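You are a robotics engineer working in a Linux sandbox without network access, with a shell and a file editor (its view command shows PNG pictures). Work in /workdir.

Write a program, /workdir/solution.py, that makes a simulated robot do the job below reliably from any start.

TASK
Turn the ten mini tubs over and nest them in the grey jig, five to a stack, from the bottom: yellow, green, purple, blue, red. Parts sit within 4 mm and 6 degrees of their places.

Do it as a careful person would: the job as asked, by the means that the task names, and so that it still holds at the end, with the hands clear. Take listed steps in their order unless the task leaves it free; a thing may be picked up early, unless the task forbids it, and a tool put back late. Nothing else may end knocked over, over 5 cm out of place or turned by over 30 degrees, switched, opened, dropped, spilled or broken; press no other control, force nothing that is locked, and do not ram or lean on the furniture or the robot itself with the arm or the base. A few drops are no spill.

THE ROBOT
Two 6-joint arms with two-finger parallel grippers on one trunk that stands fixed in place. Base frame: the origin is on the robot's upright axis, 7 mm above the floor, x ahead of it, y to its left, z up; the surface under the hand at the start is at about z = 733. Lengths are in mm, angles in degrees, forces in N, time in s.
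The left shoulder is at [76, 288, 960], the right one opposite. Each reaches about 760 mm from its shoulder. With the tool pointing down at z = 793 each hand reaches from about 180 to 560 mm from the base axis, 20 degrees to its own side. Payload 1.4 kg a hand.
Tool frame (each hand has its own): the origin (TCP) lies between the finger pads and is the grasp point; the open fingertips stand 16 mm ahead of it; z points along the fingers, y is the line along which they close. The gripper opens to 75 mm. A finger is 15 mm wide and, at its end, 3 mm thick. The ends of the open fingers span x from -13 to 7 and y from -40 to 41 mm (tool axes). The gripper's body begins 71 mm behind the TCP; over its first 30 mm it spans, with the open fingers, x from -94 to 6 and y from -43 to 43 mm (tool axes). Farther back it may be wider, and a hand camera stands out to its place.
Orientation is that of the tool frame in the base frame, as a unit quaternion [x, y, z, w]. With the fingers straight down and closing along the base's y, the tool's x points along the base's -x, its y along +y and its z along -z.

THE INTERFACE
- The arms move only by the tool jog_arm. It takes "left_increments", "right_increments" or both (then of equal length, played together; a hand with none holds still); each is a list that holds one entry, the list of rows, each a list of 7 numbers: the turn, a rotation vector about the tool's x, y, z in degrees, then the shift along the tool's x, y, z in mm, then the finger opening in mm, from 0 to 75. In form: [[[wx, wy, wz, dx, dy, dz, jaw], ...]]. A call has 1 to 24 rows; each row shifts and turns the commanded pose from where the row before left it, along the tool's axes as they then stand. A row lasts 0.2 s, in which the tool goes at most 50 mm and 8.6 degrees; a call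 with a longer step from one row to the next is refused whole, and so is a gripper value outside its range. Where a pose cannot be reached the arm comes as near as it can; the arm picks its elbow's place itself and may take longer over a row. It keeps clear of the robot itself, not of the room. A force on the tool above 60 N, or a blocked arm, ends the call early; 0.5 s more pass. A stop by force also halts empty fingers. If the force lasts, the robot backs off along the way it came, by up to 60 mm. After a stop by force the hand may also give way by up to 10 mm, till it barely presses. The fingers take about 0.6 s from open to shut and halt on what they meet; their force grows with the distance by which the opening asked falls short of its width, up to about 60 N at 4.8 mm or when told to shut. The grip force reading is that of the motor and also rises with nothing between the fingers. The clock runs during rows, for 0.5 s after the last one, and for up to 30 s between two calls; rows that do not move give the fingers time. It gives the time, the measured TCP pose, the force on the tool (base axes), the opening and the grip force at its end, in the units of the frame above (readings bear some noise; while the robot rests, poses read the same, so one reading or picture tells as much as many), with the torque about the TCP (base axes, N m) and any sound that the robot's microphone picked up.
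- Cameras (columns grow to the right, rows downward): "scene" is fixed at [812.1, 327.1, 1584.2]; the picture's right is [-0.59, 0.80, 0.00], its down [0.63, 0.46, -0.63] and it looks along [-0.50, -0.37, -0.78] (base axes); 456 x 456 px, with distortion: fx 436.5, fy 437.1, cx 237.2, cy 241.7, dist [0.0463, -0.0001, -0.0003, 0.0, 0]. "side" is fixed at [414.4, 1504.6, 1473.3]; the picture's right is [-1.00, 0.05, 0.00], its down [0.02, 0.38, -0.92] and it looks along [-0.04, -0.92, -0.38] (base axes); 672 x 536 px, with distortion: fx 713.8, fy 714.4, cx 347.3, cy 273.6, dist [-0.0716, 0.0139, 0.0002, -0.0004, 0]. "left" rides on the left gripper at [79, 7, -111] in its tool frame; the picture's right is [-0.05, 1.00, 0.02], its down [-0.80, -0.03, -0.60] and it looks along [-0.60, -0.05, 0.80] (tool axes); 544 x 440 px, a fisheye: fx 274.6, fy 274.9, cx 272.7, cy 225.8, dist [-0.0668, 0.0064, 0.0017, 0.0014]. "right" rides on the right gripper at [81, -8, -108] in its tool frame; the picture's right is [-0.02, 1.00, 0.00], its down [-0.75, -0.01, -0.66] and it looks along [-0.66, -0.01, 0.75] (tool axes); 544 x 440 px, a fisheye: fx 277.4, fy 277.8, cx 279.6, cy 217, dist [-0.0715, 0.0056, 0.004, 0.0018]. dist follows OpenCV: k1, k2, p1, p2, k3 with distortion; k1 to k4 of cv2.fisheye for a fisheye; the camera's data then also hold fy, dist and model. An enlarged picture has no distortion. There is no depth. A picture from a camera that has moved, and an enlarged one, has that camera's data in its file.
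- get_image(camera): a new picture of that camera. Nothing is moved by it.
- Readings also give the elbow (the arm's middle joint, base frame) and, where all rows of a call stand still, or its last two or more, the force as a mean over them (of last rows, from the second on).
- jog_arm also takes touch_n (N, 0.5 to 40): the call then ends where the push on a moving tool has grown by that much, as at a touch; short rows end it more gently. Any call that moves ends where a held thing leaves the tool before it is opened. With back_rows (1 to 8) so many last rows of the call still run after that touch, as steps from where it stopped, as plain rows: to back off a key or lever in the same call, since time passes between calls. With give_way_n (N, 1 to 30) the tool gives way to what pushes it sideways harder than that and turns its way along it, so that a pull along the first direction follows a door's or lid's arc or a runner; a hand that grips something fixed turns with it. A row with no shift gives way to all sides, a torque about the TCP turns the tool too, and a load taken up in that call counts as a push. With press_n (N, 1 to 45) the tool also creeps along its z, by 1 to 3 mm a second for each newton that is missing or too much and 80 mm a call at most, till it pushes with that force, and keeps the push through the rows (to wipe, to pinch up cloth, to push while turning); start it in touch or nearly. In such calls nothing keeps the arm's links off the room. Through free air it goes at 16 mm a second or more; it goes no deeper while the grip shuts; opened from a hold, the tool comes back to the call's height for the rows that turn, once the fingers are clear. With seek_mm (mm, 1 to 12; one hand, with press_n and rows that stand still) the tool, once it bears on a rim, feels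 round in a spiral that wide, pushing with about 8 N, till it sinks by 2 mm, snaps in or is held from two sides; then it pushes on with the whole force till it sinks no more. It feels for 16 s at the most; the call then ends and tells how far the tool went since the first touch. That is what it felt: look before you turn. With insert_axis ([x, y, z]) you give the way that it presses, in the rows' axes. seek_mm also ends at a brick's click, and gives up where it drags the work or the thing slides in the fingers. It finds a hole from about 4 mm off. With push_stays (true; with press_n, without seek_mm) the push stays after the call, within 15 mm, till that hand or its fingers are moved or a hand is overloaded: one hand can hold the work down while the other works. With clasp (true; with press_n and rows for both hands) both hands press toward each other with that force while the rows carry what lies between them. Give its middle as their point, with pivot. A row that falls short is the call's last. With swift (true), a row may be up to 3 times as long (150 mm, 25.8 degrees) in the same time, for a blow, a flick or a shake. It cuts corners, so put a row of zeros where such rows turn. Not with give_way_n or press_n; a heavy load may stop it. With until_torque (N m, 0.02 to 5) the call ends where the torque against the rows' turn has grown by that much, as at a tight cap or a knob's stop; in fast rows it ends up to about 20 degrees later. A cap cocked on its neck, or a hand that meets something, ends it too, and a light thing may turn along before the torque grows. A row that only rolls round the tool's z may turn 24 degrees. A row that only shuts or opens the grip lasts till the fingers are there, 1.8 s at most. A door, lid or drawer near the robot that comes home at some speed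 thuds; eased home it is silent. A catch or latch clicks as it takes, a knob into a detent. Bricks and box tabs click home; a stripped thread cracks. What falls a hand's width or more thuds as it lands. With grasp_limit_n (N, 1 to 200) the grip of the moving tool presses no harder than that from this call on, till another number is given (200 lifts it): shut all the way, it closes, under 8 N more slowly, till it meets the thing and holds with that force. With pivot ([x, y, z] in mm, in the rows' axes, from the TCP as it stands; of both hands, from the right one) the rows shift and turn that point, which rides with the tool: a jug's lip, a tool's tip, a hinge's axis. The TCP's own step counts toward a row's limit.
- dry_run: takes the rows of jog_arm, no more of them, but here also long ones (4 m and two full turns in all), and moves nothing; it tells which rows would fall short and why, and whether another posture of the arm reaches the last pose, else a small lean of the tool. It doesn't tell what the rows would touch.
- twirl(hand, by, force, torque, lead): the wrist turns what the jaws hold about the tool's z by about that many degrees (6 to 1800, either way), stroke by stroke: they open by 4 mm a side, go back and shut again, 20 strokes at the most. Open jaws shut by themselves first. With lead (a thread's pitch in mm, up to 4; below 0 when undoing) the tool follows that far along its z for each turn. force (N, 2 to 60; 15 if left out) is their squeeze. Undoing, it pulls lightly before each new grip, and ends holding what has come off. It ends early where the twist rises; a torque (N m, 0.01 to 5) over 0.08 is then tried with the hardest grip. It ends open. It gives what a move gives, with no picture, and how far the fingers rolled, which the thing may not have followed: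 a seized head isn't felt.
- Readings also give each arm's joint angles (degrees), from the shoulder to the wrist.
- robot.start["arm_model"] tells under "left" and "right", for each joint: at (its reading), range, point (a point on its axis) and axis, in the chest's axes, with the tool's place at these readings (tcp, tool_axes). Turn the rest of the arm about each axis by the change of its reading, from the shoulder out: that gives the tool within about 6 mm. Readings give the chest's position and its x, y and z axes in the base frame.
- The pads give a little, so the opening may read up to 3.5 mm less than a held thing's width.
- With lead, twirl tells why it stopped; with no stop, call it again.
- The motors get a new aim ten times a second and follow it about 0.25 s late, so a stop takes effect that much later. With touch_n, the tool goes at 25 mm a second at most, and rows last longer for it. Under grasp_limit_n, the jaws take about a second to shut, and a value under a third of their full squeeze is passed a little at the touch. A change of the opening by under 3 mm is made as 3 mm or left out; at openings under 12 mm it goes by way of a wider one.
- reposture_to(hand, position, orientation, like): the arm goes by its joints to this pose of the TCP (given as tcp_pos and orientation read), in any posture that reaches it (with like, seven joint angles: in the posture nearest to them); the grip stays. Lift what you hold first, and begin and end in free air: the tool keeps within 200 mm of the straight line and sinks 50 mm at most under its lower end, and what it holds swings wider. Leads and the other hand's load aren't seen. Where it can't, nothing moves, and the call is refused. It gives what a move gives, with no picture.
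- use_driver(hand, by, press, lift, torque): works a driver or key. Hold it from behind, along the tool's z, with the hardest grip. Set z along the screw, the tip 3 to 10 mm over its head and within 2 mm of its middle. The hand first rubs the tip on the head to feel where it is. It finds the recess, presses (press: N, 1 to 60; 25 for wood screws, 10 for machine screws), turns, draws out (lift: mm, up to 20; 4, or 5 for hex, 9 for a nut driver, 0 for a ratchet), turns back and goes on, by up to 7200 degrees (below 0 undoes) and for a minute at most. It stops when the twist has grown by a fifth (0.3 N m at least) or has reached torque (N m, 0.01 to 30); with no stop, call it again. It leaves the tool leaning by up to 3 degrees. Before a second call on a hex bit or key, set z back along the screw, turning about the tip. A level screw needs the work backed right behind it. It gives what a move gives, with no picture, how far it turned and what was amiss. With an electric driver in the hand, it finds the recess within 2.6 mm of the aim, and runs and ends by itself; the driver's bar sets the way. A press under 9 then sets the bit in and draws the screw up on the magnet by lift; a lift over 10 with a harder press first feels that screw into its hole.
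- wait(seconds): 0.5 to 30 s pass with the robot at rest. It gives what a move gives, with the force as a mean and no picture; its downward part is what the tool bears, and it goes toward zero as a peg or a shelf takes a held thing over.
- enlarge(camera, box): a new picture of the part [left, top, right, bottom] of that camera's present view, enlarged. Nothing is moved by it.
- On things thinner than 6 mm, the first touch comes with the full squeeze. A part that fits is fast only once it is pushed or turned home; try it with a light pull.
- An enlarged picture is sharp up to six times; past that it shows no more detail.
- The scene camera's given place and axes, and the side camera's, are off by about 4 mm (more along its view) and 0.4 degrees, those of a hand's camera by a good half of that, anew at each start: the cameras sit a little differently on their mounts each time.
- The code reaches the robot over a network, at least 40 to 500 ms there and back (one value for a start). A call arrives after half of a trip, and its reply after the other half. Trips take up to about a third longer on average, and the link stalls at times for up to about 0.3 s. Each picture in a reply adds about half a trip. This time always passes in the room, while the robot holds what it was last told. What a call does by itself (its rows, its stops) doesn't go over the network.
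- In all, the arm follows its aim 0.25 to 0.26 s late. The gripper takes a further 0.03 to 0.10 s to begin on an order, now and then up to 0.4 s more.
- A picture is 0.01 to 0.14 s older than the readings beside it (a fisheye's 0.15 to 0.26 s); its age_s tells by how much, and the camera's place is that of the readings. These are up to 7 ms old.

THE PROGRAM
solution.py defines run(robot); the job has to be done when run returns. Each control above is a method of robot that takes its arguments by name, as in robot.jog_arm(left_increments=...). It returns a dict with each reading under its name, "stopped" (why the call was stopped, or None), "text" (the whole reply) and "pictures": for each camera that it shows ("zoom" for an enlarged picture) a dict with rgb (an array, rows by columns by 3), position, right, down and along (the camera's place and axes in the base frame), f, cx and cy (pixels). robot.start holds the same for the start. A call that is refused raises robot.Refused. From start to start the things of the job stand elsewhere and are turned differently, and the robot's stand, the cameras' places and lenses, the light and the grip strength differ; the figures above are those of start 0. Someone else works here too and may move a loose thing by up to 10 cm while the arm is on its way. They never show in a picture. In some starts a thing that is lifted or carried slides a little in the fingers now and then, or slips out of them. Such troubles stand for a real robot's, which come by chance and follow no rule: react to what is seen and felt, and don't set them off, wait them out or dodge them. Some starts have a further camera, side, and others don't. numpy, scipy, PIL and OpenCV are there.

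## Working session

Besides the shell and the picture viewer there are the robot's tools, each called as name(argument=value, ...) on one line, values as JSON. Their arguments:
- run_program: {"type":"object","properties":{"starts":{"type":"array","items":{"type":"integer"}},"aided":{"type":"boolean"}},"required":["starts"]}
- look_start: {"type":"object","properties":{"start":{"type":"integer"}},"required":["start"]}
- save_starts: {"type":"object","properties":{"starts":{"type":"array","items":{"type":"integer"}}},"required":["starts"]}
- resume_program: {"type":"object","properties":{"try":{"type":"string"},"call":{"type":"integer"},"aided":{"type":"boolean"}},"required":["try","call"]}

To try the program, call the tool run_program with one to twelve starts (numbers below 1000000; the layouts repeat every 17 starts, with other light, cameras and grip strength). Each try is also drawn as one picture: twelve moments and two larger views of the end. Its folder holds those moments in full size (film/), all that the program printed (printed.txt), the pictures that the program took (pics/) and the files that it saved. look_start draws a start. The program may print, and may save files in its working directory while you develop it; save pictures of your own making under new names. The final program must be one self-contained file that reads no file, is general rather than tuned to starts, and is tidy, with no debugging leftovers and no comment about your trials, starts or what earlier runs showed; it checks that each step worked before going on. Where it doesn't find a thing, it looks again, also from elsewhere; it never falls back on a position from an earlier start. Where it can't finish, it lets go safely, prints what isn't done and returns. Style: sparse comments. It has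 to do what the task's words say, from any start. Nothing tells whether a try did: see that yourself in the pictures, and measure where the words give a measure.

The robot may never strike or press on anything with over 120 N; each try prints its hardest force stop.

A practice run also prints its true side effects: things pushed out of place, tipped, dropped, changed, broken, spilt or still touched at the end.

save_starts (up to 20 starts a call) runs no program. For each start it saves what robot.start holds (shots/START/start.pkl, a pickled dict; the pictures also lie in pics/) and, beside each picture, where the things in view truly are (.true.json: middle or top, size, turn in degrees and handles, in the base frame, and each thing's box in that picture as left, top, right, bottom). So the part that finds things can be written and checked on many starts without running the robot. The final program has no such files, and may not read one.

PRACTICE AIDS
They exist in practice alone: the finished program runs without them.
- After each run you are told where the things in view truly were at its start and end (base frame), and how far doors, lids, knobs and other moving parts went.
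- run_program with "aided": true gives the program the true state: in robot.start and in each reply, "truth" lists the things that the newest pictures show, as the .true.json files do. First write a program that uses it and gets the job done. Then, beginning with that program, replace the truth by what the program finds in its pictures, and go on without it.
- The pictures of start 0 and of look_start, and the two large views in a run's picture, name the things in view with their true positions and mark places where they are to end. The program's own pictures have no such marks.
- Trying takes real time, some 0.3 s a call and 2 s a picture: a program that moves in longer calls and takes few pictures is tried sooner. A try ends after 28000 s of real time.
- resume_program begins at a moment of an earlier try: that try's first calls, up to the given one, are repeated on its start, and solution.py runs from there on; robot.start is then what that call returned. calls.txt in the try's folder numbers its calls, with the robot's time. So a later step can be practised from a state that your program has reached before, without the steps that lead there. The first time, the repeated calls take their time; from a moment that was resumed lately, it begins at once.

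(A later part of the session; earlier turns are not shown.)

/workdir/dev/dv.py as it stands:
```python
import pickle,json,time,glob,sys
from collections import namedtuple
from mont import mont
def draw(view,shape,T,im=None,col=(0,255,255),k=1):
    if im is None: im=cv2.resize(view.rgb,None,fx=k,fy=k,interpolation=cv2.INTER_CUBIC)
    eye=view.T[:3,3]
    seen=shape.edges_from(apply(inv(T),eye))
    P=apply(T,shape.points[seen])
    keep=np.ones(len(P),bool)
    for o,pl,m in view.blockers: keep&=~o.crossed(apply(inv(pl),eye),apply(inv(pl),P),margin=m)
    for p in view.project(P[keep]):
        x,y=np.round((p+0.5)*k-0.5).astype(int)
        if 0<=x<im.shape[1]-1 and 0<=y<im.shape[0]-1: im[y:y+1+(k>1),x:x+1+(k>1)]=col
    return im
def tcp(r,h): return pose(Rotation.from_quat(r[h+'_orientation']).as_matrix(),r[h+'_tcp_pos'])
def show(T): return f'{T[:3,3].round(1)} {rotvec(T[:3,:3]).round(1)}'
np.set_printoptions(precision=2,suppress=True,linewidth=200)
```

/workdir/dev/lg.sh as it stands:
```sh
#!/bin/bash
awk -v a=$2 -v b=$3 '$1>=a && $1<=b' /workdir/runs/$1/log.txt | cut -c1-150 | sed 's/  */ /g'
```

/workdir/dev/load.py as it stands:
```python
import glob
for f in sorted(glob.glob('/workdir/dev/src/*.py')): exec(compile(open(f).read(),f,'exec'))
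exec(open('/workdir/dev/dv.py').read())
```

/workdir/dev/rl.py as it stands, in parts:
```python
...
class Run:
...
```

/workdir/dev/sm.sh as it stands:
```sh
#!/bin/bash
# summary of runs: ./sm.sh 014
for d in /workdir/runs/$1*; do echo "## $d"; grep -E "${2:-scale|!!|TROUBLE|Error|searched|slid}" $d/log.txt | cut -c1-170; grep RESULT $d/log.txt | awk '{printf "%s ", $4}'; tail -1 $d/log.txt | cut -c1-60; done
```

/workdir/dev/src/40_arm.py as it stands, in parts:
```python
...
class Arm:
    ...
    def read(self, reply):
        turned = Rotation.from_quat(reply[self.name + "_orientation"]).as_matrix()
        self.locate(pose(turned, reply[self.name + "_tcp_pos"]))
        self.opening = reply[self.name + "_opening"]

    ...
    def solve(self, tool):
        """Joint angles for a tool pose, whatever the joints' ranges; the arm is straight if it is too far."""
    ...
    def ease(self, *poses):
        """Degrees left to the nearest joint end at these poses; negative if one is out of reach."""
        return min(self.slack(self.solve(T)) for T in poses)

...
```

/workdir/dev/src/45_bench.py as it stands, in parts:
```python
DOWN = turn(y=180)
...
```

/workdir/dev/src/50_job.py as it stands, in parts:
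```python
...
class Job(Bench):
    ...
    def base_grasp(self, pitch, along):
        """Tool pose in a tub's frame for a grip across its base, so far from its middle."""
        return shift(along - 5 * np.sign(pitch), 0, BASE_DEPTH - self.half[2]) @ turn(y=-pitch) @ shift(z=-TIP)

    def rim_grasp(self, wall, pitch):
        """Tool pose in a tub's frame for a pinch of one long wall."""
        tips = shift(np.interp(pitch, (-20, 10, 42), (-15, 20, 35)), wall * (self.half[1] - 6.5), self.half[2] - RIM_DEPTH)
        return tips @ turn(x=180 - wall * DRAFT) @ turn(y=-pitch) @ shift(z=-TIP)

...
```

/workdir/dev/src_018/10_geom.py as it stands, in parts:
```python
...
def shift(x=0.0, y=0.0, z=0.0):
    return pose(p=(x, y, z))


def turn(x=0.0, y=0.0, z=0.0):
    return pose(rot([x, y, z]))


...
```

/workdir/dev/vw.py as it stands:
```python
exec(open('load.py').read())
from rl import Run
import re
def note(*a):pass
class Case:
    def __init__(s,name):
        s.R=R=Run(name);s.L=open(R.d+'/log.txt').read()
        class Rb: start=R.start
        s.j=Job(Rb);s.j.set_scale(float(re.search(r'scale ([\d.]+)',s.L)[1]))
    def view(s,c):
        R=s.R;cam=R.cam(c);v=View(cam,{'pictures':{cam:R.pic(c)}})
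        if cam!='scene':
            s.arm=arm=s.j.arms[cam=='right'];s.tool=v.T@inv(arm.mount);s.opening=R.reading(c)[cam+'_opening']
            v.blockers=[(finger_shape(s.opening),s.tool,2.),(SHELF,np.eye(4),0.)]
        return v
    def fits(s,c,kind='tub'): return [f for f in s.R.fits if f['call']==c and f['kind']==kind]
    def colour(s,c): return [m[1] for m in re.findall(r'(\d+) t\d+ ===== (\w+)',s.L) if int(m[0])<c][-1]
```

run_program(starts=[18,22,25,26,10,11,13,15])

```text
start 18: the program ran to its end; ended at 1047 s after 430 calls; force stops 0; side effects: mini red2 on the floor; picture: runs/019_start18/film.png
truly, at the start (base frame, mm): 
truly, at the end (base frame, mm): mini tub middle [559.0, -82.0, 782.0], turned -3.0 degrees; mini tub middle [566.0, 50.0, 782.0], turned -2.0 degrees; mini tub middle [566.0, 50.0, 795.0], turned 178.0 degrees; mini tub middle [559.0, -82.0, 795.0], turned -3.0 degrees; mini tub middle [559.0, -82.0, 807.0], turned -3.0 degrees; mini tub middle [566.0, 50.0, 807.0], turned -2.0 degrees; mini tub middle [566.0, 50.0, 820.0], turned -2.0 degrees; mini tub middle [559.0, -82.0, 820.0], turned -3.0 degrees; mini tub middle [559.0, -82.0, 833.0], turned -3.0 degrees; mini tub middle [331.0, -183.0, 36.0], turned -86.0 degrees
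Not done: 1 of the ten tubs are not nested (a red tub was not found).

start 22: the program ran to its end; ended at 728 s after 346 calls; force stops 0; side effects: none; picture: runs/019_start22/film.png
truly, at the start (base frame, mm): 
truly, at the end (base frame, mm): mini tub middle [507.0, 10.0, 785.0], turned 11.0 degrees; mini tub middle [483.0, 139.0, 785.0], turned 11.0 degrees; mini tub middle [483.0, 139.0, 797.0], turned -169.0 degrees; mini tub middle [507.0, 10.0, 797.0], turned 11.0 degrees; mini tub middle [507.0, 10.0, 810.0], turned 11.0 degrees; mini tub middle [483.0, 139.0, 810.0], turned 11.0 degrees; mini tub middle [483.0, 139.0, 823.0], turned 11.0 degrees; mini tub middle [507.0, 10.0, 822.0], turned 11.0 degrees; mini tub middle [507.0, 10.0, 835.0], turned 11.0 degrees; mini tub middle [483.0, 139.0, 835.0], turned 11.0 degrees

start 25: the program ran to its end; ended at 547 s after 246 calls; force stops 0; side effects: none; picture: runs/019_start25/film.png
truly, at the start (base frame, mm): 
truly, at the end (base frame, mm): 
Not done: 4 of the ten tubs are not nested (a pose is out of the right hand's reach).

start 26: the program ran to its end; ended at 729 s after 312 calls; force stops 0; side effects: none; picture: runs/019_start26/film.png
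truly, at the start (base frame, mm): 
truly, at the end (base frame, mm): mini tub middle [522.0, 59.0, 774.0], turned 13.0 degrees; mini tub middle [496.0, 175.0, 774.0], turned 12.0 degrees; mini tub middle [496.0, 175.0, 785.0], turned -168.0 degrees; mini tub middle [522.0, 59.0, 785.0], turned 13.0 degrees; mini tub middle [522.0, 59.0, 796.0], turned 13.0 degrees; mini tub middle [496.0, 175.0, 796.0], turned 12.0 degrees; mini tub middle [496.0, 175.0, 808.0], turned 12.0 degrees; mini tub middle [522.0, 59.0, 807.0], turned 13.0 degrees; mini tub middle [522.0, 59.0, 819.0], turned 13.0 degrees; mini tub middle [496.0, 175.0, 819.0], turned 12.0 degrees

start 10: the program ran to its end; ended at 951 s after 428 calls; force stops 0; side effects: mini red2 was dropped, not set down; picture: runs/019_start10/film.png
truly, at the start (base frame, mm): 
truly, at the end (base frame, mm): mini tub middle [382.0, -79.0, 775.0], turned -7.0 degrees; mini tub middle [399.0, 48.0, 775.0], turned -7.0 degrees; mini tub middle [399.0, 48.0, 788.0], turned 173.0 degrees; mini tub middle [382.0, -79.0, 788.0], turned -7.0 degrees; mini tub middle [382.0, -79.0, 800.0], turned -7.0 degrees; mini tub middle [399.0, 48.0, 800.0], turned -7.0 degrees; mini tub middle [399.0, 48.0, 813.0], turned -7.0 degrees; mini tub middle [382.0, -79.0, 813.0], turned -7.0 degrees; mini tub middle [382.0, -79.0, 825.0], turned -7.0 degrees; mini tub middle [372.0, -192.0, 769.0], turned 81.0 degrees
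Not done: 1 of the ten tubs are not nested (a red tub could not be gripped where it lay).

start 11: the program ran to its end; ended at 763 s after 360 calls; force stops 0; side effects: none; picture: runs/019_start11/film.png
truly, at the start (base frame, mm): 
truly, at the end (base frame, mm): mini tub middle [477.0, -131.0, 771.0], turned -10.0 degrees; mini tub middle [500.0, -6.0, 771.0], turned -10.0 degrees; mini tub middle [500.0, -6.0, 783.0], turned 170.0 degrees; mini tub middle [477.0, -131.0, 783.0], turned -10.0 degrees; mini tub middle [477.0, -131.0, 795.0], turned -10.0 degrees; mini tub middle [500.0, -6.0, 795.0], turned -10.0 degrees; mini tub middle [500.0, -6.0, 808.0], turned -10.0 degrees; mini tub middle [477.0, -131.0, 807.0], turned -10.0 degrees; mini tub middle [477.0, -131.0, 820.0], turned 170.0 degrees; mini tub middle [500.0, -6.0, 820.0], turned -10.0 degrees

start 13: the program ran to its end; ended at 458 s after 209 calls; force stops 0; side effects: none; picture: runs/019_start13/film.png
truly, at the start (base frame, mm): 
truly, at the end (base frame, mm): 
Not done: 6 of the ten tubs are not nested (a pose is out of the right hand's reach).

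start 15: the program ran to its end; ended at 881 s after 362 calls; force stops 0; side effects: none; picture: runs/019_start15/film.png
truly, at the start (base frame, mm): 
truly, at the end (base frame, mm): mini tub middle [560.0, -6.0, 774.0], turned 10.0 degrees; mini tub middle [538.0, 119.0, 774.0], turned 10.0 degrees; mini tub middle [538.0, 119.0, 786.0], turned 10.0 degrees; mini tub middle [560.0, -6.0, 786.0], turned 10.0 degrees; mini tub middle [560.0, -6.0, 798.0], turned 10.0 degrees; mini tub middle [538.0, 119.0, 798.0], turned 10.0 degrees; mini tub middle [560.0, -6.0, 811.0], turned 10.0 degrees; mini tub middle [538.0, 119.0, 810.0], turned 10.0 degrees; mini tub middle [560.0, -6.0, 823.0], turned 10.0 degrees; mini tub middle [538.0, 119.0, 823.0], turned 10.0 degrees
```

```bash
cd /workdir/dev && ./sm.sh 019 'scale|!!|TROUBLE|Error|searched|put down'
```

```text
## /workdir/runs/019_start10
  5 t5 scale 1.063 jig 0.416 [386.1 -48.7 740.6][-0.1 0.0 -7.1]
 44 t110 searched 0.716 [417.4 -352.6 758.5][4.3 -176.2 -1.1]
 84 t197 TROUBLE a green tub could not be gripped where it lay
213 t467 searched 0.606 [250.5 -221.9 760.6][171.8 -47.2 4.9]
230 t502 TROUBLE a pose is out of the right hand's reach
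232 t505 put down 13.96 [479.3 139.6 764.8][0.8 1.2 -173.4] 18.49
296 t649 TROUBLE a red tub could not be gripped where it lay
340 t743 searched 0.732 [252.7 -384.9 761.1][-4.7 -176.4 -2.6]
348 t757 TROUBLE a pose is out of the right hand's reach
350 t760 put down 17.27 [231.8 66.4 764.8][-3.6 179.7 -3.1] -15.03
362 t792 searched 0.405 [346.7 -66.4 790.2][-55.1 65.8 78.1]
364 t796 searched 0.525 [397.7 -113.9 779.2][84.3 -3.5 -4.7]
366 t801 searched 0.297 [496.0 -92.4 776.2][62.5 35.6 55.0]
366 t801 TROUBLE a red tub is not where it was seen
376 t824 searched 0.436 [420.3 -78.6 790.5][4.4 81.0 -2.7]
379 t833 searched 0.476 [384.0 -71.2 783.5][-6.8 108.0 133.3]
382 t843 searched 0.453 [365.4 -61.6 784.9][-54.8 63.4 71.1]
384 t846 searched 0.481 [402.1 -119.1 785.5][80.1 -2.4 -5.0]
384 t846 TROUBLE a red tub is not where it was seen
400 t889 searched 0.274 [148.4 -694.9 773.5][62.6 -44.9 -66.1]
400 t889 TROUBLE a red tub is not where it was seen
410 t912 searched 0.291 [485.6 -195.2 767.5][-141.9 104.3 -3.4]
410 t912 TROUBLE a red tub is not where it was seen
414 t922 !! jog_arm ['heard: thud']
424 t944 TROUBLE a red tub could not be gripped where it lay
0 0 1 1 2 2 3 3 4 424 t944 TROUBLE a red tub could not be gripped where it lay
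## /workdir/runs/019_start11
  5 t6 scale 1.005 jig 0.477 [488.6 -67.1 741.4][-0.0 0.0 -10.4]
 10 t44 TROUBLE a yellow tub is not where it was expected
279 t589 TROUBLE a pose is out of the left hand's reach
281 t591 put down 4.69 [326.7 46.9 763.1][-0.4 -0.8 -115.2] 16.47
326 t690 TROUBLE a pose is out of the right hand's reach
329 t695 put down 4.69 [326.7 46.9 763.1][-0.4 0.9 144.8] 5
0 0 1 1 2 2 3 3 4 4 359 t758 RESULT 4 [0.3 0.1 1.4][0.3 0.2 -0.1]
## /workdir/runs/019_start13
  5 t5 scale 1.07 jig 0.374 [419.2 107.4 739.7][0.0 -0.1 9.2]
 78 t187 searched 0.693 [288.8 11.2 768.5][-132.5 112.1 4.5]
139 t317 TROUBLE a green tub did not sink into its seat
163 t367 TROUBLE a purple tub is not where it was expected
195 t433 TROUBLE a pose is out of the right hand's reach
197 t435 put down 6.234 [285.2 -31.4 764.9][-0.8 0.8 139.1] 0.472
200 t445 TROUBLE a pose is out of the right hand's reach
202 t448 TROUBLE a pose is out of the right hand's reach
204 t450 TROUBLE a pose is out of the right hand's reach
206 t453 TROUBLE a pose is out of the right hand's reach
0 0 1 1 1 1 206 t453 TROUBLE a pose is out of the right hand's reach
## /workdir/runs/019_start15
  5 t6 scale 1.03 jig 0.453 [541.8 63.8 739.4][-0.1 0.0 10.5]
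 76 t194 TROUBLE a green tub is not where it was expected
219 t529 TROUBLE a pose is out of the right hand's reach
221 t532 put down 6.622 [404.9 -66.2 763.8][0.6 -0.9 -164.6] 1.131
329 t791 TROUBLE a pose is out of the right hand's reach
331 t794 put down 6.622 [404.9 -66.2 763.8][0.6 -0.9 -164.6] 1.131
0 0 1 1 2 2 3 3 4 4 361 t876 RESULT 4 [0.0 2.1 1.6][-0.4 0.2 0.4]
## /workdir/runs/019_start18
  5 t7 scale 1.036 jig 0.405 [553.4 -13.7 739.3][0.0 -0.0 -2.6]
206 t510 searched 0.619 [384.4 -209.3 770.1][-178.5 16.3 2.3]
314 t775 TROUBLE a pose is out of the right hand's reach
316 t778 put down 14 [396.5 -101.8 764.0][-1.0 0.8 175.6] 17.45
318 t783 !! jog_arm ['heard: thud, thud']
338 t829 TROUBLE a red tub was not found
360 t880 TROUBLE a red tub was not found
382 t931 TROUBLE a red tub was not found
404 t982 TROUBLE a red tub is out of reach
426 t1033 TROUBLE a red tub was not found
0 0 1 1 2 2 3 3 4 426 t1033 TROUBLE a red tub was not found
## /workdir/runs/019_start22
  5 t5 scale 1.074 jig 0.486 [488.7 76.4 739.0][-0.1 -0.0 11.0]
 41 t105 searched 0.405 [652.4 -263.8 783.2][6.6 174.8 -5.6]
124 t271 TROUBLE a pose is out of the left hand's reach
126 t274 put down 3.617 [346.0 -25.8 765.1][-0.3 1.3 -90.3] 16.52
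0 0 1 1 2 2 3 3 4 4 345 t725 RESULT 4 [1.0 1.8 1.6][-0.4 -0.6 0.5]
## /workdir/runs/019_start25
  5 t5 scale 0.962 jig 0.512 [466.6 17.7 740.2][-0.0 0.0 -0.3]
 61 t152 !! jog_arm ["right hand out of reach, approached as far as the arm can: row 1 (row 1: the arm can't take that pose from this posture; short by 0.0 mm and 3.0 deg
 82 t193 TROUBLE a green tub is not where it was expected
229 t517 TROUBLE a pose is out of the right hand's reach
231 t520 put down 13.85 [328.1 -90.7 761.9][0.1 -1.3 116.6] 15.55
233 t524 TROUBLE a pose is out of the right hand's reach
236 t529 TROUBLE a pose is out of the right hand's reach
239 t534 TROUBLE a pose is out of the right hand's reach
241 t537 TROUBLE a pose is out of the right hand's reach
243 t540 TROUBLE a pose is out of the right hand's reach
0 0 1 1 2 2 243 t540 TROUBLE a pose is out of the right hand's reach
## /workdir/runs/019_start26
  5 t5 scale 0.963 jig 0.503 [508.5 132.4 740.1][-0.0 0.0 13.0]
0 0 1 1 2 2 3 3 4 4 311 t726 RESULT 4 [0.6 2.0 2.6][-0.6 -0.1 -0.6]
```

```bash
cd /workdir/dev && ./lg.sh 019_start25 215 245; echo; ./lg.sh 019_start13 185 206; echo; ./lg.sh 019_start18 300 320; echo;  ./lg.sh 019_start10 222 232; ./lg.sh 019_start10 338 352
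```

```text
216 t488 gripped 63 64.24
217 t488 fit take tub 0.675 0.828 0.937 [0.1 3.9 -0.1][-0.1 -1.7 -0.2]
217 t488 taken [0.5 2.3 -1.1][-0.0 -1.6 -0.0]
218 t491 meeting [-0.1 -0.2 0.3 0.2 -1.0 0.2] 4.563
222 t503 fit hand_over tub 0.533 0.695 1 [14.0 3.5 -21.1][-2.4 2.4 -8.2]
224 t506 fit take tub 0.541 0.712 0.887 [0.6 7.4 2.2][1.9 1.2 0.1]
224 t506 outside [-4.0 5.4 0.2][-1.7 1.0 0.6]
226 t513 gripped 5.9 64.24
227 t513 fit take tub 0.472 0.694 0.588 [2.0 1.2 1.5][-0.5 -1.1 0.6]
227 t513 taken [3.4 -0.6 -0.1][-0.8 -1.1 0.5]
229 t517 TROUBLE a pose is out of the right hand's reach
231 t520 put down 13.85 [328.1 -90.7 761.9][0.1 -1.3 116.6] 15.55
233 t524 ===== blue
233 t524 TROUBLE a pose is out of the right hand's reach
236 t529 ===== blue
236 t529 TROUBLE a pose is out of the right hand's reach
239 t534 ===== blue
239 t534 TROUBLE a pose is out of the right hand's reach
241 t537 ===== blue
241 t537 TROUBLE a pose is out of the right hand's reach
243 t540 ===== blue
243 t540 TROUBLE a pose is out of the right hand's reach

187 t418 fit hand_over tub 0.515 0.64 0.822 [-32.3 -24.8 -2.5][2.2 -7.0 7.1]
189 t421 fit take tub 0.6 0.729 0.87 [-5.5 5.1 2.8][0.2 0.5 0.2]
189 t421 outside [4.5 6.2 -1.6][-0.3 0.7 0.4]
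192 t429 gripped 6 70.4
193 t429 fit take tub 0.524 0.648 0.655 [-0.8 3.0 4.2][-0.3 0.5 -0.7]
193 t429 taken [-1.6 0.5 2.6][-0.2 0.3 0.6]
195 t433 TROUBLE a pose is out of the right hand's reach
197 t435 put down 6.234 [285.2 -31.4 764.9][-0.8 0.8 139.1] 0.472
199 t439 ===== purple
200 t445 TROUBLE a pose is out of the right hand's reach
202 t448 ===== purple
202 t448 TROUBLE a pose is out of the right hand's reach
204 t450 ===== purple
204 t450 TROUBLE a pose is out of the right hand's reach
206 t453 ===== purple
206 t453 TROUBLE a pose is out of the right hand's reach

300 t742 gripped 68.2 68.48
301 t742 fit take tub 0.646 0.799 1 [-0.2 -0.0 0.4][-0.1 0.2 -0.2]
301 t742 taken [3.6 -0.1 -3.4][1.0 0.3 179.7]
302 t745 meeting [-0.1 0.1 0.4 0.5 -1.1 0.3] 4.711
306 t758 fit hand_over tub 0.608 0.752 0.958 [8.0 2.5 -8.0][-1.0 0.0 -7.1]
308 t761 fit take tub 0.649 0.784 0.872 [-1.3 3.7 -0.4][-0.2 1.2 0.4]
308 t761 outside [-0.2 4.1 -3.5][0.1 1.2 0.1]
311 t770 gripped 6.3 68.48
312 t770 fit take tub 0.59 0.777 0.649 [2.7 -0.2 3.5][0.1 0.1 0.5]
312 t770 taken [3.1 1.5 3.0][0.4 0.2 0.1]
314 t775 TROUBLE a pose is out of the right hand's reach
316 t778 put down 14 [396.5 -101.8 764.0][-1.0 0.8 175.6] 17.45
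318 t783 !! jog_arm ['heard: thud, thud']
318 t783 ===== red

224 t491 fit hand_over tub 0.575 0.724 1 [36.4 22.3 -10.6][0.1 -2.6 -0.7]
226 t494 fit take tub 0.574 0.743 0.865 [-4.4 -0.9 1.5][0.5 0.6 0.1]
226 t494 outside [3.5 -1.9 -0.5][-0.6 0.5 0.2]
228 t501 gripped 5.9 70.02
229 t501 fit take tub 0.522 0.681 0.675 [-2.7 1.0 1.2][-0.3 -0.0 0.0]
229 t501 taken [-3.6 2.7 1.5][-0.3 0.2 -0.3]
230 t502 TROUBLE a pose is out of the right hand's reach
232 t505 put down 13.96 [479.3 139.6 764.8][0.8 1.2 -173.4] 18.49
338 t738 fit place jig 0.517 0.684 0.592 [1.1 -1.5 -2.9][1.6 0.3 -0.1]
338 t738 fit place jig 0.525 0.69 0.608 [0.0 0.0 -0.0][-0.0 -0.0 -0.0]
338 t738 fit place tub 0.581 0.725 0.829 [1.7 -2.1 2.4][0.2 -0.5 0.3]
338 t738 RESULT 4 [1.7 -2.1 2.4][0.2 -0.5 0.3]
338 t738 ===== red
338 t738 plan right -27.16 [0.0 0.0 -23.8][0.0 0.0 0.0] None tub [247.5 -442.1 767.6][-7.0 -179.8 1.8]
340 t743 fit approach tub 0.118 0.2 1 [-0.6 -6.1 2.6][1.5 -0.0 -1.0]
340 t743 searched 0.732 [252.7 -384.9 761.1][-4.7 -176.4 -2.6]
340 t743 plan right -22.73 [2.2 0.0 -23.5][0.0 10.0 0.0] None tub [252.7 -384.9 761.1][-4.7 -176.4 -2.6]
342 t747 fit approach tub 0.558 0.651 1 [0.4 -5.3 -1.8][-0.4 2.0 -0.4]
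344 t750 fit take tub 0.55 0.701 1 [-0.8 -0.7 -4.8][1.3 -1.8 0.8]
344 t750 outside [-2.6 -1.1 5.2][-1.1 1.8 -1.1]
346 t754 gripped 68.6 70.02
347 t754 fit take tub 0.503 0.708 0.807 [-4.1 1.7 -1.9][-0.3 1.9 -0.5]
347 t754 taken [-5.2 0.8 -3.9][-0.3 1.6 -0.7]
348 t757 meeting [-0.4 -0.5 1.4 1.1 -1.5 0.2] -0.568
348 t757 TROUBLE a pose is out of the right hand's reach
350 t760 put down 17.27 [231.8 66.4 764.8][-3.6 179.7 -3.1] -15.03
```

```bash
cd /workdir/dev && cat t21.py rl.py; ./lg.sh 019_start11 270 281 | grep -v fit; ./lg.sh 019_start11 318 329| grep -v fit; ./lg.sh 019_start15 208 221| grep -v fit; ./lg.sh 019_start22 114 126| grep -v fit
```

```text
exec(open('load.py').read())
from rl import Run
R=Run(sys.argv[1]);h=sys.argv[2]
for i in range(int(sys.argv[3]),int(sys.argv[4])+1):
    n,k,r=R.rec[i-1]
    if h+'_opening' in r: print(i,n,{a[0]:len(b[0]) for a,b in k.items() if 'incr' in a},np.sum(k[h+'_increments'][0],0)[:6].round(0) if h+'_increments' in k else '',show(tcp(r,h)),np.array(r[h+'_joint angles']),np.array(r[h+'_force']).round(0),r[h+'_opening'])
    else: print(i,n,k.get('camera'))
import pickle,glob,numpy as np
from PIL import Image
class Run:
    def __init__(s,name):
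        s.d=sorted(glob.glob(f'/workdir/runs/{name}'))[-1];R=pickle.load(open(s.d+'/rec.pkl','rb'));s.start,s.rec,s.fits=R['start'],R['rec'],R['fits']
        fs=sorted((f for f in glob.glob(s.d+'/pics/*.png') if '/000_' not in f),key=lambda f:int(f.split('/')[-1].split('_')[0]))
        calls=[i+1 for i,(n,k,r) in enumerate(s.rec) if r['pictures']]
        if len(fs)!=len(calls): print('pics',len(fs),'calls',len(calls))
        s.file=dict(zip(calls,fs))
    def rgb(s,c): return np.array(Image.open(s.file[c]).convert('RGB')) if c else np.array(s.start['pictures']['scene']['rgb'])
    def cam(s,c): return list(s.rec[c-1][2]['pictures'])[0]
    def pic(s,c): return dict(list(s.rec[c-1][2]['pictures'].values())[0],rgb=s.rgb(c))
    def reading(s,c):
        while 'left_opening' not in s.rec[c-1][2]: c-=1
        return s.rec[c-1][2]
274 t580 outside [1.4 -2.6 -4.9][2.2 0.8 0.3]
277 t587 gripped 6.2 66.7
278 t587 taken [1.2 -1.6 -0.9][0.5 -0.1 -0.5]
279 t589 TROUBLE a pose is out of the left hand's reach
281 t591 put down 4.69 [326.7 46.9 763.1][-0.4 -0.8 -115.2] 16.47
322 t682 outside [-0.6 2.3 -3.2][0.4 0.6 0.5]
324 t689 gripped 6.1 66.7
325 t689 taken [3.0 1.0 2.4][0.1 0.3 0.4]
326 t690 TROUBLE a pose is out of the right hand's reach
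329 t695 put down 4.69 [326.7 46.9 763.1][-0.4 0.9 144.8] 5
208 t501 taken [2.9 -0.3 -0.9][0.5 0.3 -0.3]
209 t504 meeting [0.3 0.2 0.2 0.3 -1.0 0.2] 4.185
215 t520 outside [-1.6 -0.5 -0.4][-0.7 -0.0 -0.6]
217 t527 gripped 5.9 68.1
218 t527 taken [4.3 2.0 2.1][-0.5 -0.1 -0.5]
219 t529 TROUBLE a pose is out of the right hand's reach
221 t532 put down 6.622 [404.9 -66.2 763.8][0.6 -0.9 -164.6] 1.131
114 t248 meeting [0.6 0.1 0.4 0.5 -1.1 0.0] 2.343
120 t263 outside [-5.1 -4.9 0.9][1.6 1.7 -0.9]
122 t269 gripped 6.1 70.65
123 t269 taken [1.0 -0.7 0.1][-0.7 -0.0 0.5]
124 t271 TROUBLE a pose is out of the left hand's reach
126 t274 put down 3.617 [346.0 -25.8 765.1][-0.3 1.3 -90.3] 16.52
```

```bash
cd /workdir/dev && for a in "019_start25 right 218 237" "019_start25 left 226 233" "019_start13 right 192 202" "019_start11 left 276 280" "019_start11 right 322 327" "019_start22 left 120 125" "019_start18 right 310 319" "019_start18 left 310 319"; do echo "# $a"; python3 t21.py $a | grep -v get_image | cut -c1-210; done; python3 - <<'EOF'
exec(open('load.py').read())
from rl import Run
R=Run('019_start25');print(R.start['arm_model']['left']['range'],R.start['arm_model']['right']['range'])
EOF
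```

```text
# 019_start25 right 218 237
218 jog_arm {'r': 5} [ -0.  -1.  -0. -16.   1. -73.] [ 298.4 -224.8  847.2] [-17.7 172.4   1.9] [ 16.6   6.4   0.  128.7  38.   90.    4.8] [ 1. -0. -2.] 63.0
219 jog_arm {'r': 24} [-85.   2.  59. -81. 277.   6.] [ 418.7  -10.6 1064. ] [ 19.6 112.2 132.7] [ 18.3  26.7   0.  123.6 -76.9  32.7 110.6] [ 0. -0.  1.] 63.0
220 jog_arm {'r': 2} [0. 0. 0. 0. 0. 0.] [ 418.3  -10.6 1064.4] [ 19.6 112.1 132.9] [ 18.3  26.7   0.  123.6 -77.1  32.6 110.7] [0. 1. 2.] 63.0
221 jog_arm {'l': 22}  [ 418.3  -10.6 1064.4] [ 19.6 112.1 132.9] [ 18.3  26.7   0.  123.6 -77.1  32.6 110.7] [0. 0. 2.] 63.0
223 jog_arm {'l': 10}  [ 418.3  -10.6 1064.4] [ 19.6 112.1 132.9] [ 18.3  26.7   0.  123.6 -77.1  32.6 110.7] [1. 0. 0.] 63.0
225 jog_arm {'l': 10}  [ 418.3  -10.6 1064.4] [ 19.6 112.1 132.9] [ 18.3  26.7   0.  123.7 -77.1  32.6 110.7] [ 0. -0.  2.] 63.0
226 jog_arm {'l': 3}  [ 418.   -11.  1064.3] [ 19.6 112.1 133. ] [ 18.3  26.8   0.  123.7 -77.3  32.5 111. ] [ 0. -0.  0.] 62.4
228 jog_arm {'r': 3} [0. 0. 0. 0. 0. 0.] [ 417.8  -11.  1064.3] [ 19.5 112.2 133.1] [ 18.3  26.8   0.  123.7 -77.4  32.5 111.1] [0. 0. 2.] 74.9
229 jog_arm {'r': 6} [ -0.  -1.  -0.  -7.   3. -48.] [ 413.7  -53.9 1057.4] [ 19.8 111.8 133.2] [ 12.2  26.8   0.  128.  -85.6  27.  115.4] [0. 1. 2.] 74.9
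230 jog_arm {'r': 3} [0. 0. 0. 0. 0. 0.] [ 413.   -54.  1057.2] [ 19.5 112.  133.3] [ 12.1  26.8   0.  128.  -85.6  26.7 115.4] [1. 2. 1.] 74.9
231 jog_arm {'l': 3}  [ 413.   -54.  1057.2] [ 19.5 112.  133.3] [ 12.1  26.8   0.  128.  -85.6  26.7 115.4] [1. 1. 0.] 74.9
232 jog_arm {'l': 3}  [ 412.8  -54.2 1057. ] [ 19.5 112.  133.3] [ 12.1  26.8   0.  128.  -85.6  26.6 115.4] [1. 1. 1.] 74.9
233 jog_arm {'l': 8}  [ 412.7  -54.3 1057. ] [ 19.5 112.  133.3] [ 12.1  26.8   0.  128.  -85.6  26.5 115.4] [0. 0. 0.] 74.9
234 jog_arm {'l': 3}  [ 412.7  -54.3 1057. ] [ 19.5 112.  133.3] [ 12.1  26.8   0.  128.  -85.6  26.5 115.4] [0. 2. 1.] 74.9
235 jog_arm {'l': 8}  [ 412.7  -54.3 1057. ] [ 19.5 112.  133.3] [ 12.1  26.8   0.  128.  -85.6  26.5 115.4] [1. 1. 0.] 74.9
236 jog_arm {'r': 3} [0. 0. 0. 0. 0. 0.] [ 412.7  -54.3 1057. ] [ 19.5 112.  133.3] [ 12.1  26.8   0.  128.  -85.6  26.5 115.4] [0. 1. 0.] 74.9
237 jog_arm {'l': 3}  [ 412.7  -54.3 1057. ] [ 19.5 112.  133.3] [ 12.1  26.8   0.  128.  -85.6  26.5 115.4] [1. 1. 1.] 74.9
# 019_start25 left 226 233
226 jog_arm {'l': 3} [0. 0. 0. 0. 0. 0.] [ 374.    18.2 1046.4] [ -15.5  112.7 -119.7] [ 19.9  13.5   0.  138.3 -68.1  38.1  92.6] [-2.  1.  2.] 5.9
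228 jog_arm {'r': 3}  [ 374.    18.2 1046.4] [ -15.5  112.7 -119.7] [ 19.9  13.5   0.  138.3 -68.1  38.1  92.6] [-1.  1.  0.] 5.9
229 jog_arm {'r': 6}  [ 374.    18.2 1046.4] [ -15.5  112.7 -119.7] [ 19.9  13.5   0.  138.3 -68.1  38.1  92.6] [-1.  1.  1.] 5.9
230 jog_arm {'r': 3}  [ 374.    18.2 1046.4] [ -15.5  112.7 -119.7] [ 19.9  13.5   0.  138.3 -68.1  38.1  92.6] [-2.  2.  1.] 5.9
231 jog_arm {'l': 3} [0. 0. 0. 0. 0. 0.] [ 374.1   18.2 1046.2] [ -15.5  112.7 -119.7] [ 19.9  13.6   0.  138.3 -68.1  38.1  92.6] [-1.  2.  0.] 5.9
232 jog_arm {'l': 3} [0. 0. 0. 0. 0. 0.] [ 374.4   18.2 1046.1] [ -15.7  112.7 -119.6] [ 19.9  13.6   0.  138.3 -68.1  38.2  92.6] [-1.  1.  2.] 36.0
233 jog_arm {'l': 8} [  1.   1.   2.   5. -12. -48.] [ 362.6   55.9 1044.3] [ -15.5  112.5 -119.3] [ 14.   10.1   0.  143.9 -71.   32.5  93.3] [ 3. -1. -1.] 36.0
# 019_start13 right 192 202
192 jog_arm {'l': 3}  [ 413.3  -37.1 1082.6] [ 24.6 108.1 130.7] [ 15.4  19.8   0.  129.8 -76.7  35.  111.3] [ 4.  0. -3.] 69.6
194 jog_arm {'r': 3} [0. 0. 0. 0. 0. 0.] [ 412.6  -37.3 1084.4] [ 23.9 107.6 131. ] [ 15.4  19.8   0.  129.8 -77.5  35.  111.6] [ 3.  0. -1.] 74.6
195 jog_arm {'r': 6} [  2.  -1.   3. -17. -21. -46.] [ 407.6  -78.6 1071. ] [ 25.7 108.4 131. ] [  8.9  20.3   0.  134.  -84.   28.9 115.4] [-0.  1.  1.] 74.6
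196 jog_arm {'r': 3} [0. 0. 0. 0. 0. 0.] [ 406.6  -78.7 1070. ] [ 25.7 108.7 131. ] [  8.9  20.2   0.  134.3 -84.1  28.8 115.5] [1. 1. 1.] 74.6
197 jog_arm {'l': 3}  [ 406.6  -78.7 1070. ] [ 25.7 108.7 131. ] [  8.9  20.2   0.  134.3 -84.1  28.8 115.5] [2. 0. 1.] 74.6
198 jog_arm {'l': 3}  [ 406.4  -79.  1069.5] [ 25.9 108.8 131.1] [  8.9  20.2   0.  134.4 -84.1  28.7 115.5] [-0.  1.  1.] 74.6
199 jog_arm {'l': 8}  [ 406.3  -79.  1069.5] [ 25.9 108.8 131.1] [  8.9  20.2   0.  134.4 -84.1  28.7 115.5] [ 1. -0.  2.] 74.6
200 jog_arm {'l': 24}  [ 406.3  -79.  1069.5] [ 25.9 108.8 131.1] [  8.9  20.2   0.  134.4 -84.1  28.7 115.5] [0. 0. 1.] 74.6
201 jog_arm {'l': 3}  [ 406.3  -79.  1069.5] [ 25.9 108.8 131.1] [  8.9  20.2   0.  134.4 -84.1  28.7 115.5] [1. 1. 1.] 74.6
202 jog_arm {'r': 3} [0. 0. 0. 0. 0. 0.] [ 406.3  -79.  1069.5] [ 25.9 108.8 131.1] [  8.9  20.2   0.  134.4 -84.1  28.7 115.5] [0. 2. 2.] 74.6
# 019_start11 left 276 280
276 jog_arm {'r': 4}  [ 416.2   23.9 1114.8] [  -3.8  109.9 -132.1] [ 15.9  23.1   0.  116.7 -75.5  25.4 110.2] [ 0. -1.  1.] 64.0
277 jog_arm {'r': 3}  [ 416.2   24.  1114.7] [  -4.1  109.9 -132.2] [ 15.9  23.1   0.  116.8 -75.5  25.4 110.4] [ 1. -0.  1.] 64.0
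279 jog_arm {'l': 3} [0. 0. 0. 0. 0. 0.] [ 416.3   24.2 1114.7] [  -4.1  109.9 -132.2] [ 15.9  23.1   0.  116.8 -75.5  25.4 110.3] [-1. -1.  1.] 75.0
280 jog_arm {'l': 3} [0. 0. 0. 0. 0. 0.] [ 416.3   24.2 1114.7] [  -4.1  109.9 -132.2] [ 15.9  23.1   0.  116.8 -75.5  25.4 110.3] [ 0. -1.  3.] 75.0
# 019_start11 right 322 327
323 jog_arm {'l': 10}  [ 426.8  -41.6 1068.3] [ 24.2 109.6 130.6] [ 14.   24.2   0.  126.9 -77.9  32.7 111.6] [ 0. -0.  2.] 67.4
324 jog_arm {'l': 3}  [ 426.9  -41.7 1068.7] [ 24.3 109.5 130.7] [ 14.   24.2   0.  127.  -78.1  32.8 111.8] [ 1. -1.  2.] 67.4
326 jog_arm {'r': 3} [0. 0. 0. 0. 0. 0.] [ 426.5  -41.7 1068.7] [ 24.2 109.5 130.9] [ 14.   24.2   0.  126.9 -78.   32.7 111.7] [1. 0. 1.] 75.0
327 jog_arm {'r': 3} [0. 0. 0. 0. 0. 0.] [ 426.5  -41.7 1068.7] [ 24.2 109.5 130.9] [ 14.   24.2   0.  126.9 -78.   32.7 111.7] [ 1. -0.  0.] 75.0
# 019_start22 left 120 125
121 jog_arm {'r': 10}  [ 444.5   23.5 1074.7] [  -9.8  112.2 -132.6] [ 15.   31.7   0.  113.4 -77.6  25.6 111.6] [ 1. -0.  1.] 67.7
122 jog_arm {'r': 3}  [ 444.3   23.7 1073.5] [  -9.9  112.3 -132.7] [ 15.   31.8   0.  113.5 -77.6  25.6 111.6] [1. 1. 2.] 67.7
124 jog_arm {'l': 3} [0. 0. 0. 0. 0. 0.] [ 443.8   23.8 1072.7] [ -10.1  112.3 -132.7] [ 15.   31.8   0.  113.7 -77.6  25.6 111.6] [1. 0. 1.] 74.6
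125 jog_arm {'l': 3} [0. 0. 0. 0. 0. 0.] [ 443.8   23.8 1072.7] [ -10.1  112.3 -132.7] [ 15.   31.8   0.  113.7 -77.6  25.6 111.6] [ 1. -0.  1.] 74.6
# 019_start18 right 310 319
310 jog_arm {'l': 4}  [ 410.   -21.2 1074.7] [ 26.  108.5 131.9] [ 18.   21.5   0.  129.9 -77.6  37.3 111.8] [ 3. -1. -2.] 68.2
311 jog_arm {'l': 3}  [ 409.4  -21.1 1074.1] [ 26.2 108.7 132.1] [ 18.   21.5   0.  130.  -77.6  37.3 111.8] [ 3.  0. -2.] 68.2
313 jog_arm {'r': 3} [0. 0. 0. 0. 0. 0.] [ 408.7  -21.2 1075.3] [ 26.  108.7 132.1] [ 18.   21.3   0.  130.  -77.6  37.2 111.9] [ 3.  0. -1.] 74.9
314 jog_arm {'r': 6} [  1.  -1.   2. -17. -14. -47.] [ 403.9  -64.3 1067.8] [ 25.4 108.  132. ] [ 11.4  21.4   0.  134.3 -85.6  31.1 115.5] [1. 0. 1.] 74.9
315 jog_arm {'r': 3} [0. 0. 0. 0. 0. 0.] [ 403.4  -64.4 1067.4] [ 25.6 108.  132.1] [ 11.4  21.4   0.  134.5 -85.6  31.1 115.5] [0. 1. 2.] 74.9
316 jog_arm {'l': 3}  [ 403.4  -64.4 1067.4] [ 25.6 108.  132.1] [ 11.4  21.4   0.  134.5 -85.6  31.1 115.5] [1. 1. 1.] 74.9
317 jog_arm {'l': 3}  [ 403.4  -64.6 1067.2] [ 25.6 108.2 131.9] [ 11.4  21.4   0.  134.5 -85.6  31.1 115.5] [1. 0. 0.] 74.9
318 jog_arm {'l': 8}  [ 403.2  -64.6 1067.1] [ 25.6 108.2 131.9] [ 11.4  21.4   0.  134.5 -85.6  31.  115.5] [1. 1. 1.] 74.9
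319 jog_arm {'l': 20}  [ 403.2  -64.6 1067.1] [ 25.6 108.2 131.9] [ 11.4  21.4   0.  134.5 -85.6  31.  115.5] [0. 1. 2.] 74.9
# 019_start18 left 310 319
310 jog_arm {'l': 4} [  0.   2.   1.  11.  -8. -10.] [ 381.2   24.6 1048.1] [ -13.4  119.8 -121.9] [ 17.5  14.6   0.  132.4 -58.9  29.9  92. ] [ 1. -1. -2.] 45.1
311 jog_arm {'l': 3} [0. 0. 0. 0. 0. 0.] [ 380.9   25.2 1046.7] [ -13.4  120.3 -121.7] [ 17.4  14.5   0.  132.4 -58.2  29.7  91.6] [ 1. -1.  0.] 6.3
313 jog_arm {'r': 3}  [ 380.8   25.2 1046.7] [ -13.4  120.3 -121.7] [ 17.4  14.5   0.  132.4 -58.2  29.7  91.6] [ 1. -1.  0.] 6.3
314 jog_arm {'r': 6}  [ 380.8   25.2 1046.7] [ -13.4  120.3 -121.7] [ 17.4  14.5   0.  132.4 -58.2  29.7  91.6] [ 1. -1. -1.] 6.3
315 jog_arm {'r': 3}  [ 380.8   25.2 1046.7] [ -13.4  120.3 -121.7] [ 17.4  14.5   0.  132.4 -58.2  29.7  91.6] [ 2. -1. -1.] 6.3
316 jog_arm {'l': 3} [0. 0. 0. 0. 0. 0.] [ 380.8   25.2 1046.7] [ -13.4  120.3 -121.7] [ 17.4  14.5   0.  132.4 -58.2  29.7  91.6] [ 2. -1. -0.] 6.3
317 jog_arm {'l': 3} [0. 0. 0. 0. 0. 0.] [ 380.7   25.  1046.7] [ -13.4  120.3 -121.7] [ 17.4  14.6   0.  132.4 -58.2  29.7  91.6] [ 1. -2. -1.] 36.0
318 jog_arm {'l': 8} [  1.   0.   1.   2.  -3. -40.] [ 373.5   63.4 1045.5] [ -13.3  120.6 -121.6] [ 11.4  11.7   0.  136.4 -59.4  23.5  91.6] [ 2. -1. -1.] 36.0
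319 jog_arm {'l': 20} [-87.  -6.  34. -75. 209. -32.] [400.1 201.6 984.1] [ -0.4 175.    0.4] [15.  23.5  0.  74.4 77.2 91.5 15.1] [-5.  2. -3.] 74.9
[[-148.0, 173.0], [-88.0, 118.0], [0.0, 0.0], [2.0, 175.0], [-88.0, 88.0], [2.0, 178.0], [-118.0, 118.0]] [[-148.0, 173.0], [-88.0, 118.0], [0.0, 0.0], [2.0, 175.0], [-88.0, 88.0], [2.0, 178.0], [-118.0, 118.0]]
```

```bash
cd /workdir/dev && cat load.py && grep -h meeting ../runs/019_*/log.txt | awk '{print $NF}' | sort -n | tr '\n' ' ' && cat > t29.py <<'EOF'
from vw import *
C=Case('019_start25');j=C.j;giver,taker=j.arms[1],j.arms[0]
def meet(give,take,w=1,hover=72,back=30):
    def place(u):
        x, y, z, yaw, tilt, roll = np.array([420, 0, 1060, 0, -90, 0]) + u * [50, 50, 50, 15, 10, 20]
        return shift(x, y * giver.side, z) @ turn(z=yaw * giver.side) @ turn(y=roll) @ turn(x=tilt * giver.side) @ DOWN
    def eases(u):
        T=place(u)
        return giver.ease(T @ give, T @ shift(z=-back) @ give), taker.ease(T@take,*(T @ shift(z=hover) @ turn(x=error) @ take for error in (-5, 5)))
    def cost(u): return w*u@u-min(*eases(u),16)
    u=np.zeros(6)
    for _ in range(3): u=minimize(cost,u,method='Nelder-Mead',options=dict(initial_simplex=u+np.eye(7,6),maxfev=400)).x
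    T=place(u)
    return u,eases(u),giver.solve(T@give),taker.solve(T@take)
for gp in (-10,0,10,20,34):
  for tp in (20,34):
    for wall in (1,-1):
        u,e,qg,qt=meet(j.base_grasp(gp,0),j.rim_grasp(wall,tp),.5)
        print(gp,tp,wall,u.round(1),np.round(e),qg.round(),qt.round())
EOF
python3 t29.py
```

```text
import glob
for f in sorted(glob.glob('/workdir/dev/src/*.py')): exec(compile(open(f).read(),f,'exec'))
exec(open('/workdir/dev/dv.py').read())
-1.422 -0.568 2.023 2.343 4.185 4.563 4.679 4.683 4.711 4.753 4.834 4.958 5.089 5.973 6.154 6.296 6.317 6.328 6.363 6.392 6.45 6.482 6.531 6.666 6.713 6.943 7.267 7.472 7.677 7.692 8.356 8.392 8.414 8.454 8.475 8.75 9.01 9.064 9.221 9.236 9.262 9.359 9.538 10.85 10.85 11.19 11.24 11.25 11.47 11.48 11.79 11.96 12.12 12.21 12.25 12.29 12.35 12.38 12.68 12.77 13.21 13.56 13.79 14.44 14.68 15.17 15.28 15.47 15.97 15.99 16 16 -10 20 1 [-1.9 -0.   1.2  0.4  1.1 -0.8] [16. 16.] [ 22.  -1. 107.  18.  24.  44.] [ 23. -20. 140. -36.  38.  79.]
-10 20 -1 [-4.   0.6  1.8  1.1 -1.4 -0.8] [16. 16.] [ 24. -25. 152. -60.  29.  93.] [ 34. -23. 150. -43.  38.  80.]
-10 34 1 [-0.1 -0.4  0.   1.   0.  -0. ] [16. 17.] [ 19.  22. 117. -49.  24.  90.] [ 15.  -4. 123. -11.  36.  68.]
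-10 34 -1 [-3.   0.4  2.1  1.1 -1.4 -0.8] [16. 16.] [ 21. -15. 141. -60.  26.  93.] [ 32. -24. 153. -50.  50.  84.]
0 20 1 [-0.1 -0.1  0.   0.5 -0.3  0. ] [16. 16.] [ 17.  24. 120. -62.  25.  98.] [ 18.   3. 110.   5.  34.  61.]
0 20 -1 [-3.2  0.1  2.3  0.2 -1.1 -1. ] [16. 16.] [ 24. -12. 137. -59.  26.  92.] [ 29. -27. 151. -46.  45.  81.]
0 34 1 [-0.  -0.2  0.   0.5  0.  -0. ] [16. 28.] [ 17.  21. 118. -49.  25.  90.] [ 20.  -7. 127. -15.  48.  73.]
0 34 -1 [-2.1  0.4  1.6  0.5 -0.7 -0.3] [12. 12.] [ 18.  -4. 137. -61.  25.  99.] [ 33. -14. 155. -60.  59.  92.]
10 20 1 [0. 0. 0. 0. 0. 0.] [17. 23.] [ 16.  21. 119. -49.  26.  90.] [ 20.  -0. 119. -10.  42.  71.]
10 20 -1 [-2.7  0.6  2.5  0.4 -1.  -0.9] [16. 16.] [ 18. -18. 141. -57.  33.  94.] [ 31. -15. 142. -49.  44.  83.]
10 34 1 [0. 0. 0. 0. 0. 0.] [17. 35.] [ 16.  21. 119. -49.  26.  90.] [ 25. -10. 130. -17.  60.  76.]
10 34 -1 [-1.6  0.1  2.3  0.5 -1.2 -0.8] [16. 16.] [ 20.  -2. 132. -64.  37.  96.] [ 25. -15. 147. -54.  52.  86.]
20 20 1 [0. 0. 0. 0. 0. 0.] [26. 23.] [ 18.  15. 127. -52.  38.  90.] [ 20.  -0. 119. -10.  42.  71.]
20 20 -1 [-2.1 -0.   2.2 -0.4 -0.8 -0.7] [16. 16.] [ 23.  -6. 135. -59.  37.  96.] [ 27. -19. 149. -53.  51.  86.]
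20 34 1 [0. 0. 0. 0. 0. 0.] [26. 35.] [ 18.  15. 127. -52.  38.  90.] [ 25. -10. 130. -17.  60.  76.]
20 34 -1 [-1.2  0.1  2.  -0.1 -0.8 -0.5] [16. 16.] [ 20.  -1. 132. -58.  39.  97.] [ 30. -13. 150. -59.  64.  89.]
34 20 1 [0. 0. 0. 0. 0. 0.] [26. 23.] [ 22.   8. 136. -54.  56.  90.] [ 20.  -0. 119. -10.  42.  71.]
34 20 -1 [-1.1  0.4  1.8  0.1 -1.1 -0.5] [16. 16.] [ 22.  -7. 144. -66.  58.  97.] [ 24.  -2. 137. -52.  42.  86.]
34 34 1 [0. 0. 0. 0. 0. 0.] [26. 35.] [ 22.   8. 136. -54.  56.  90.] [ 25. -10. 130. -17.  60.  76.]
34 34 -1 [-0.6  0.2  1.4 -0.1 -0.9 -0.3] [16. 16.] [ 22.   0. 139. -62.  55.  98.] [ 28.  -6. 148. -59.  63.  91.]
```

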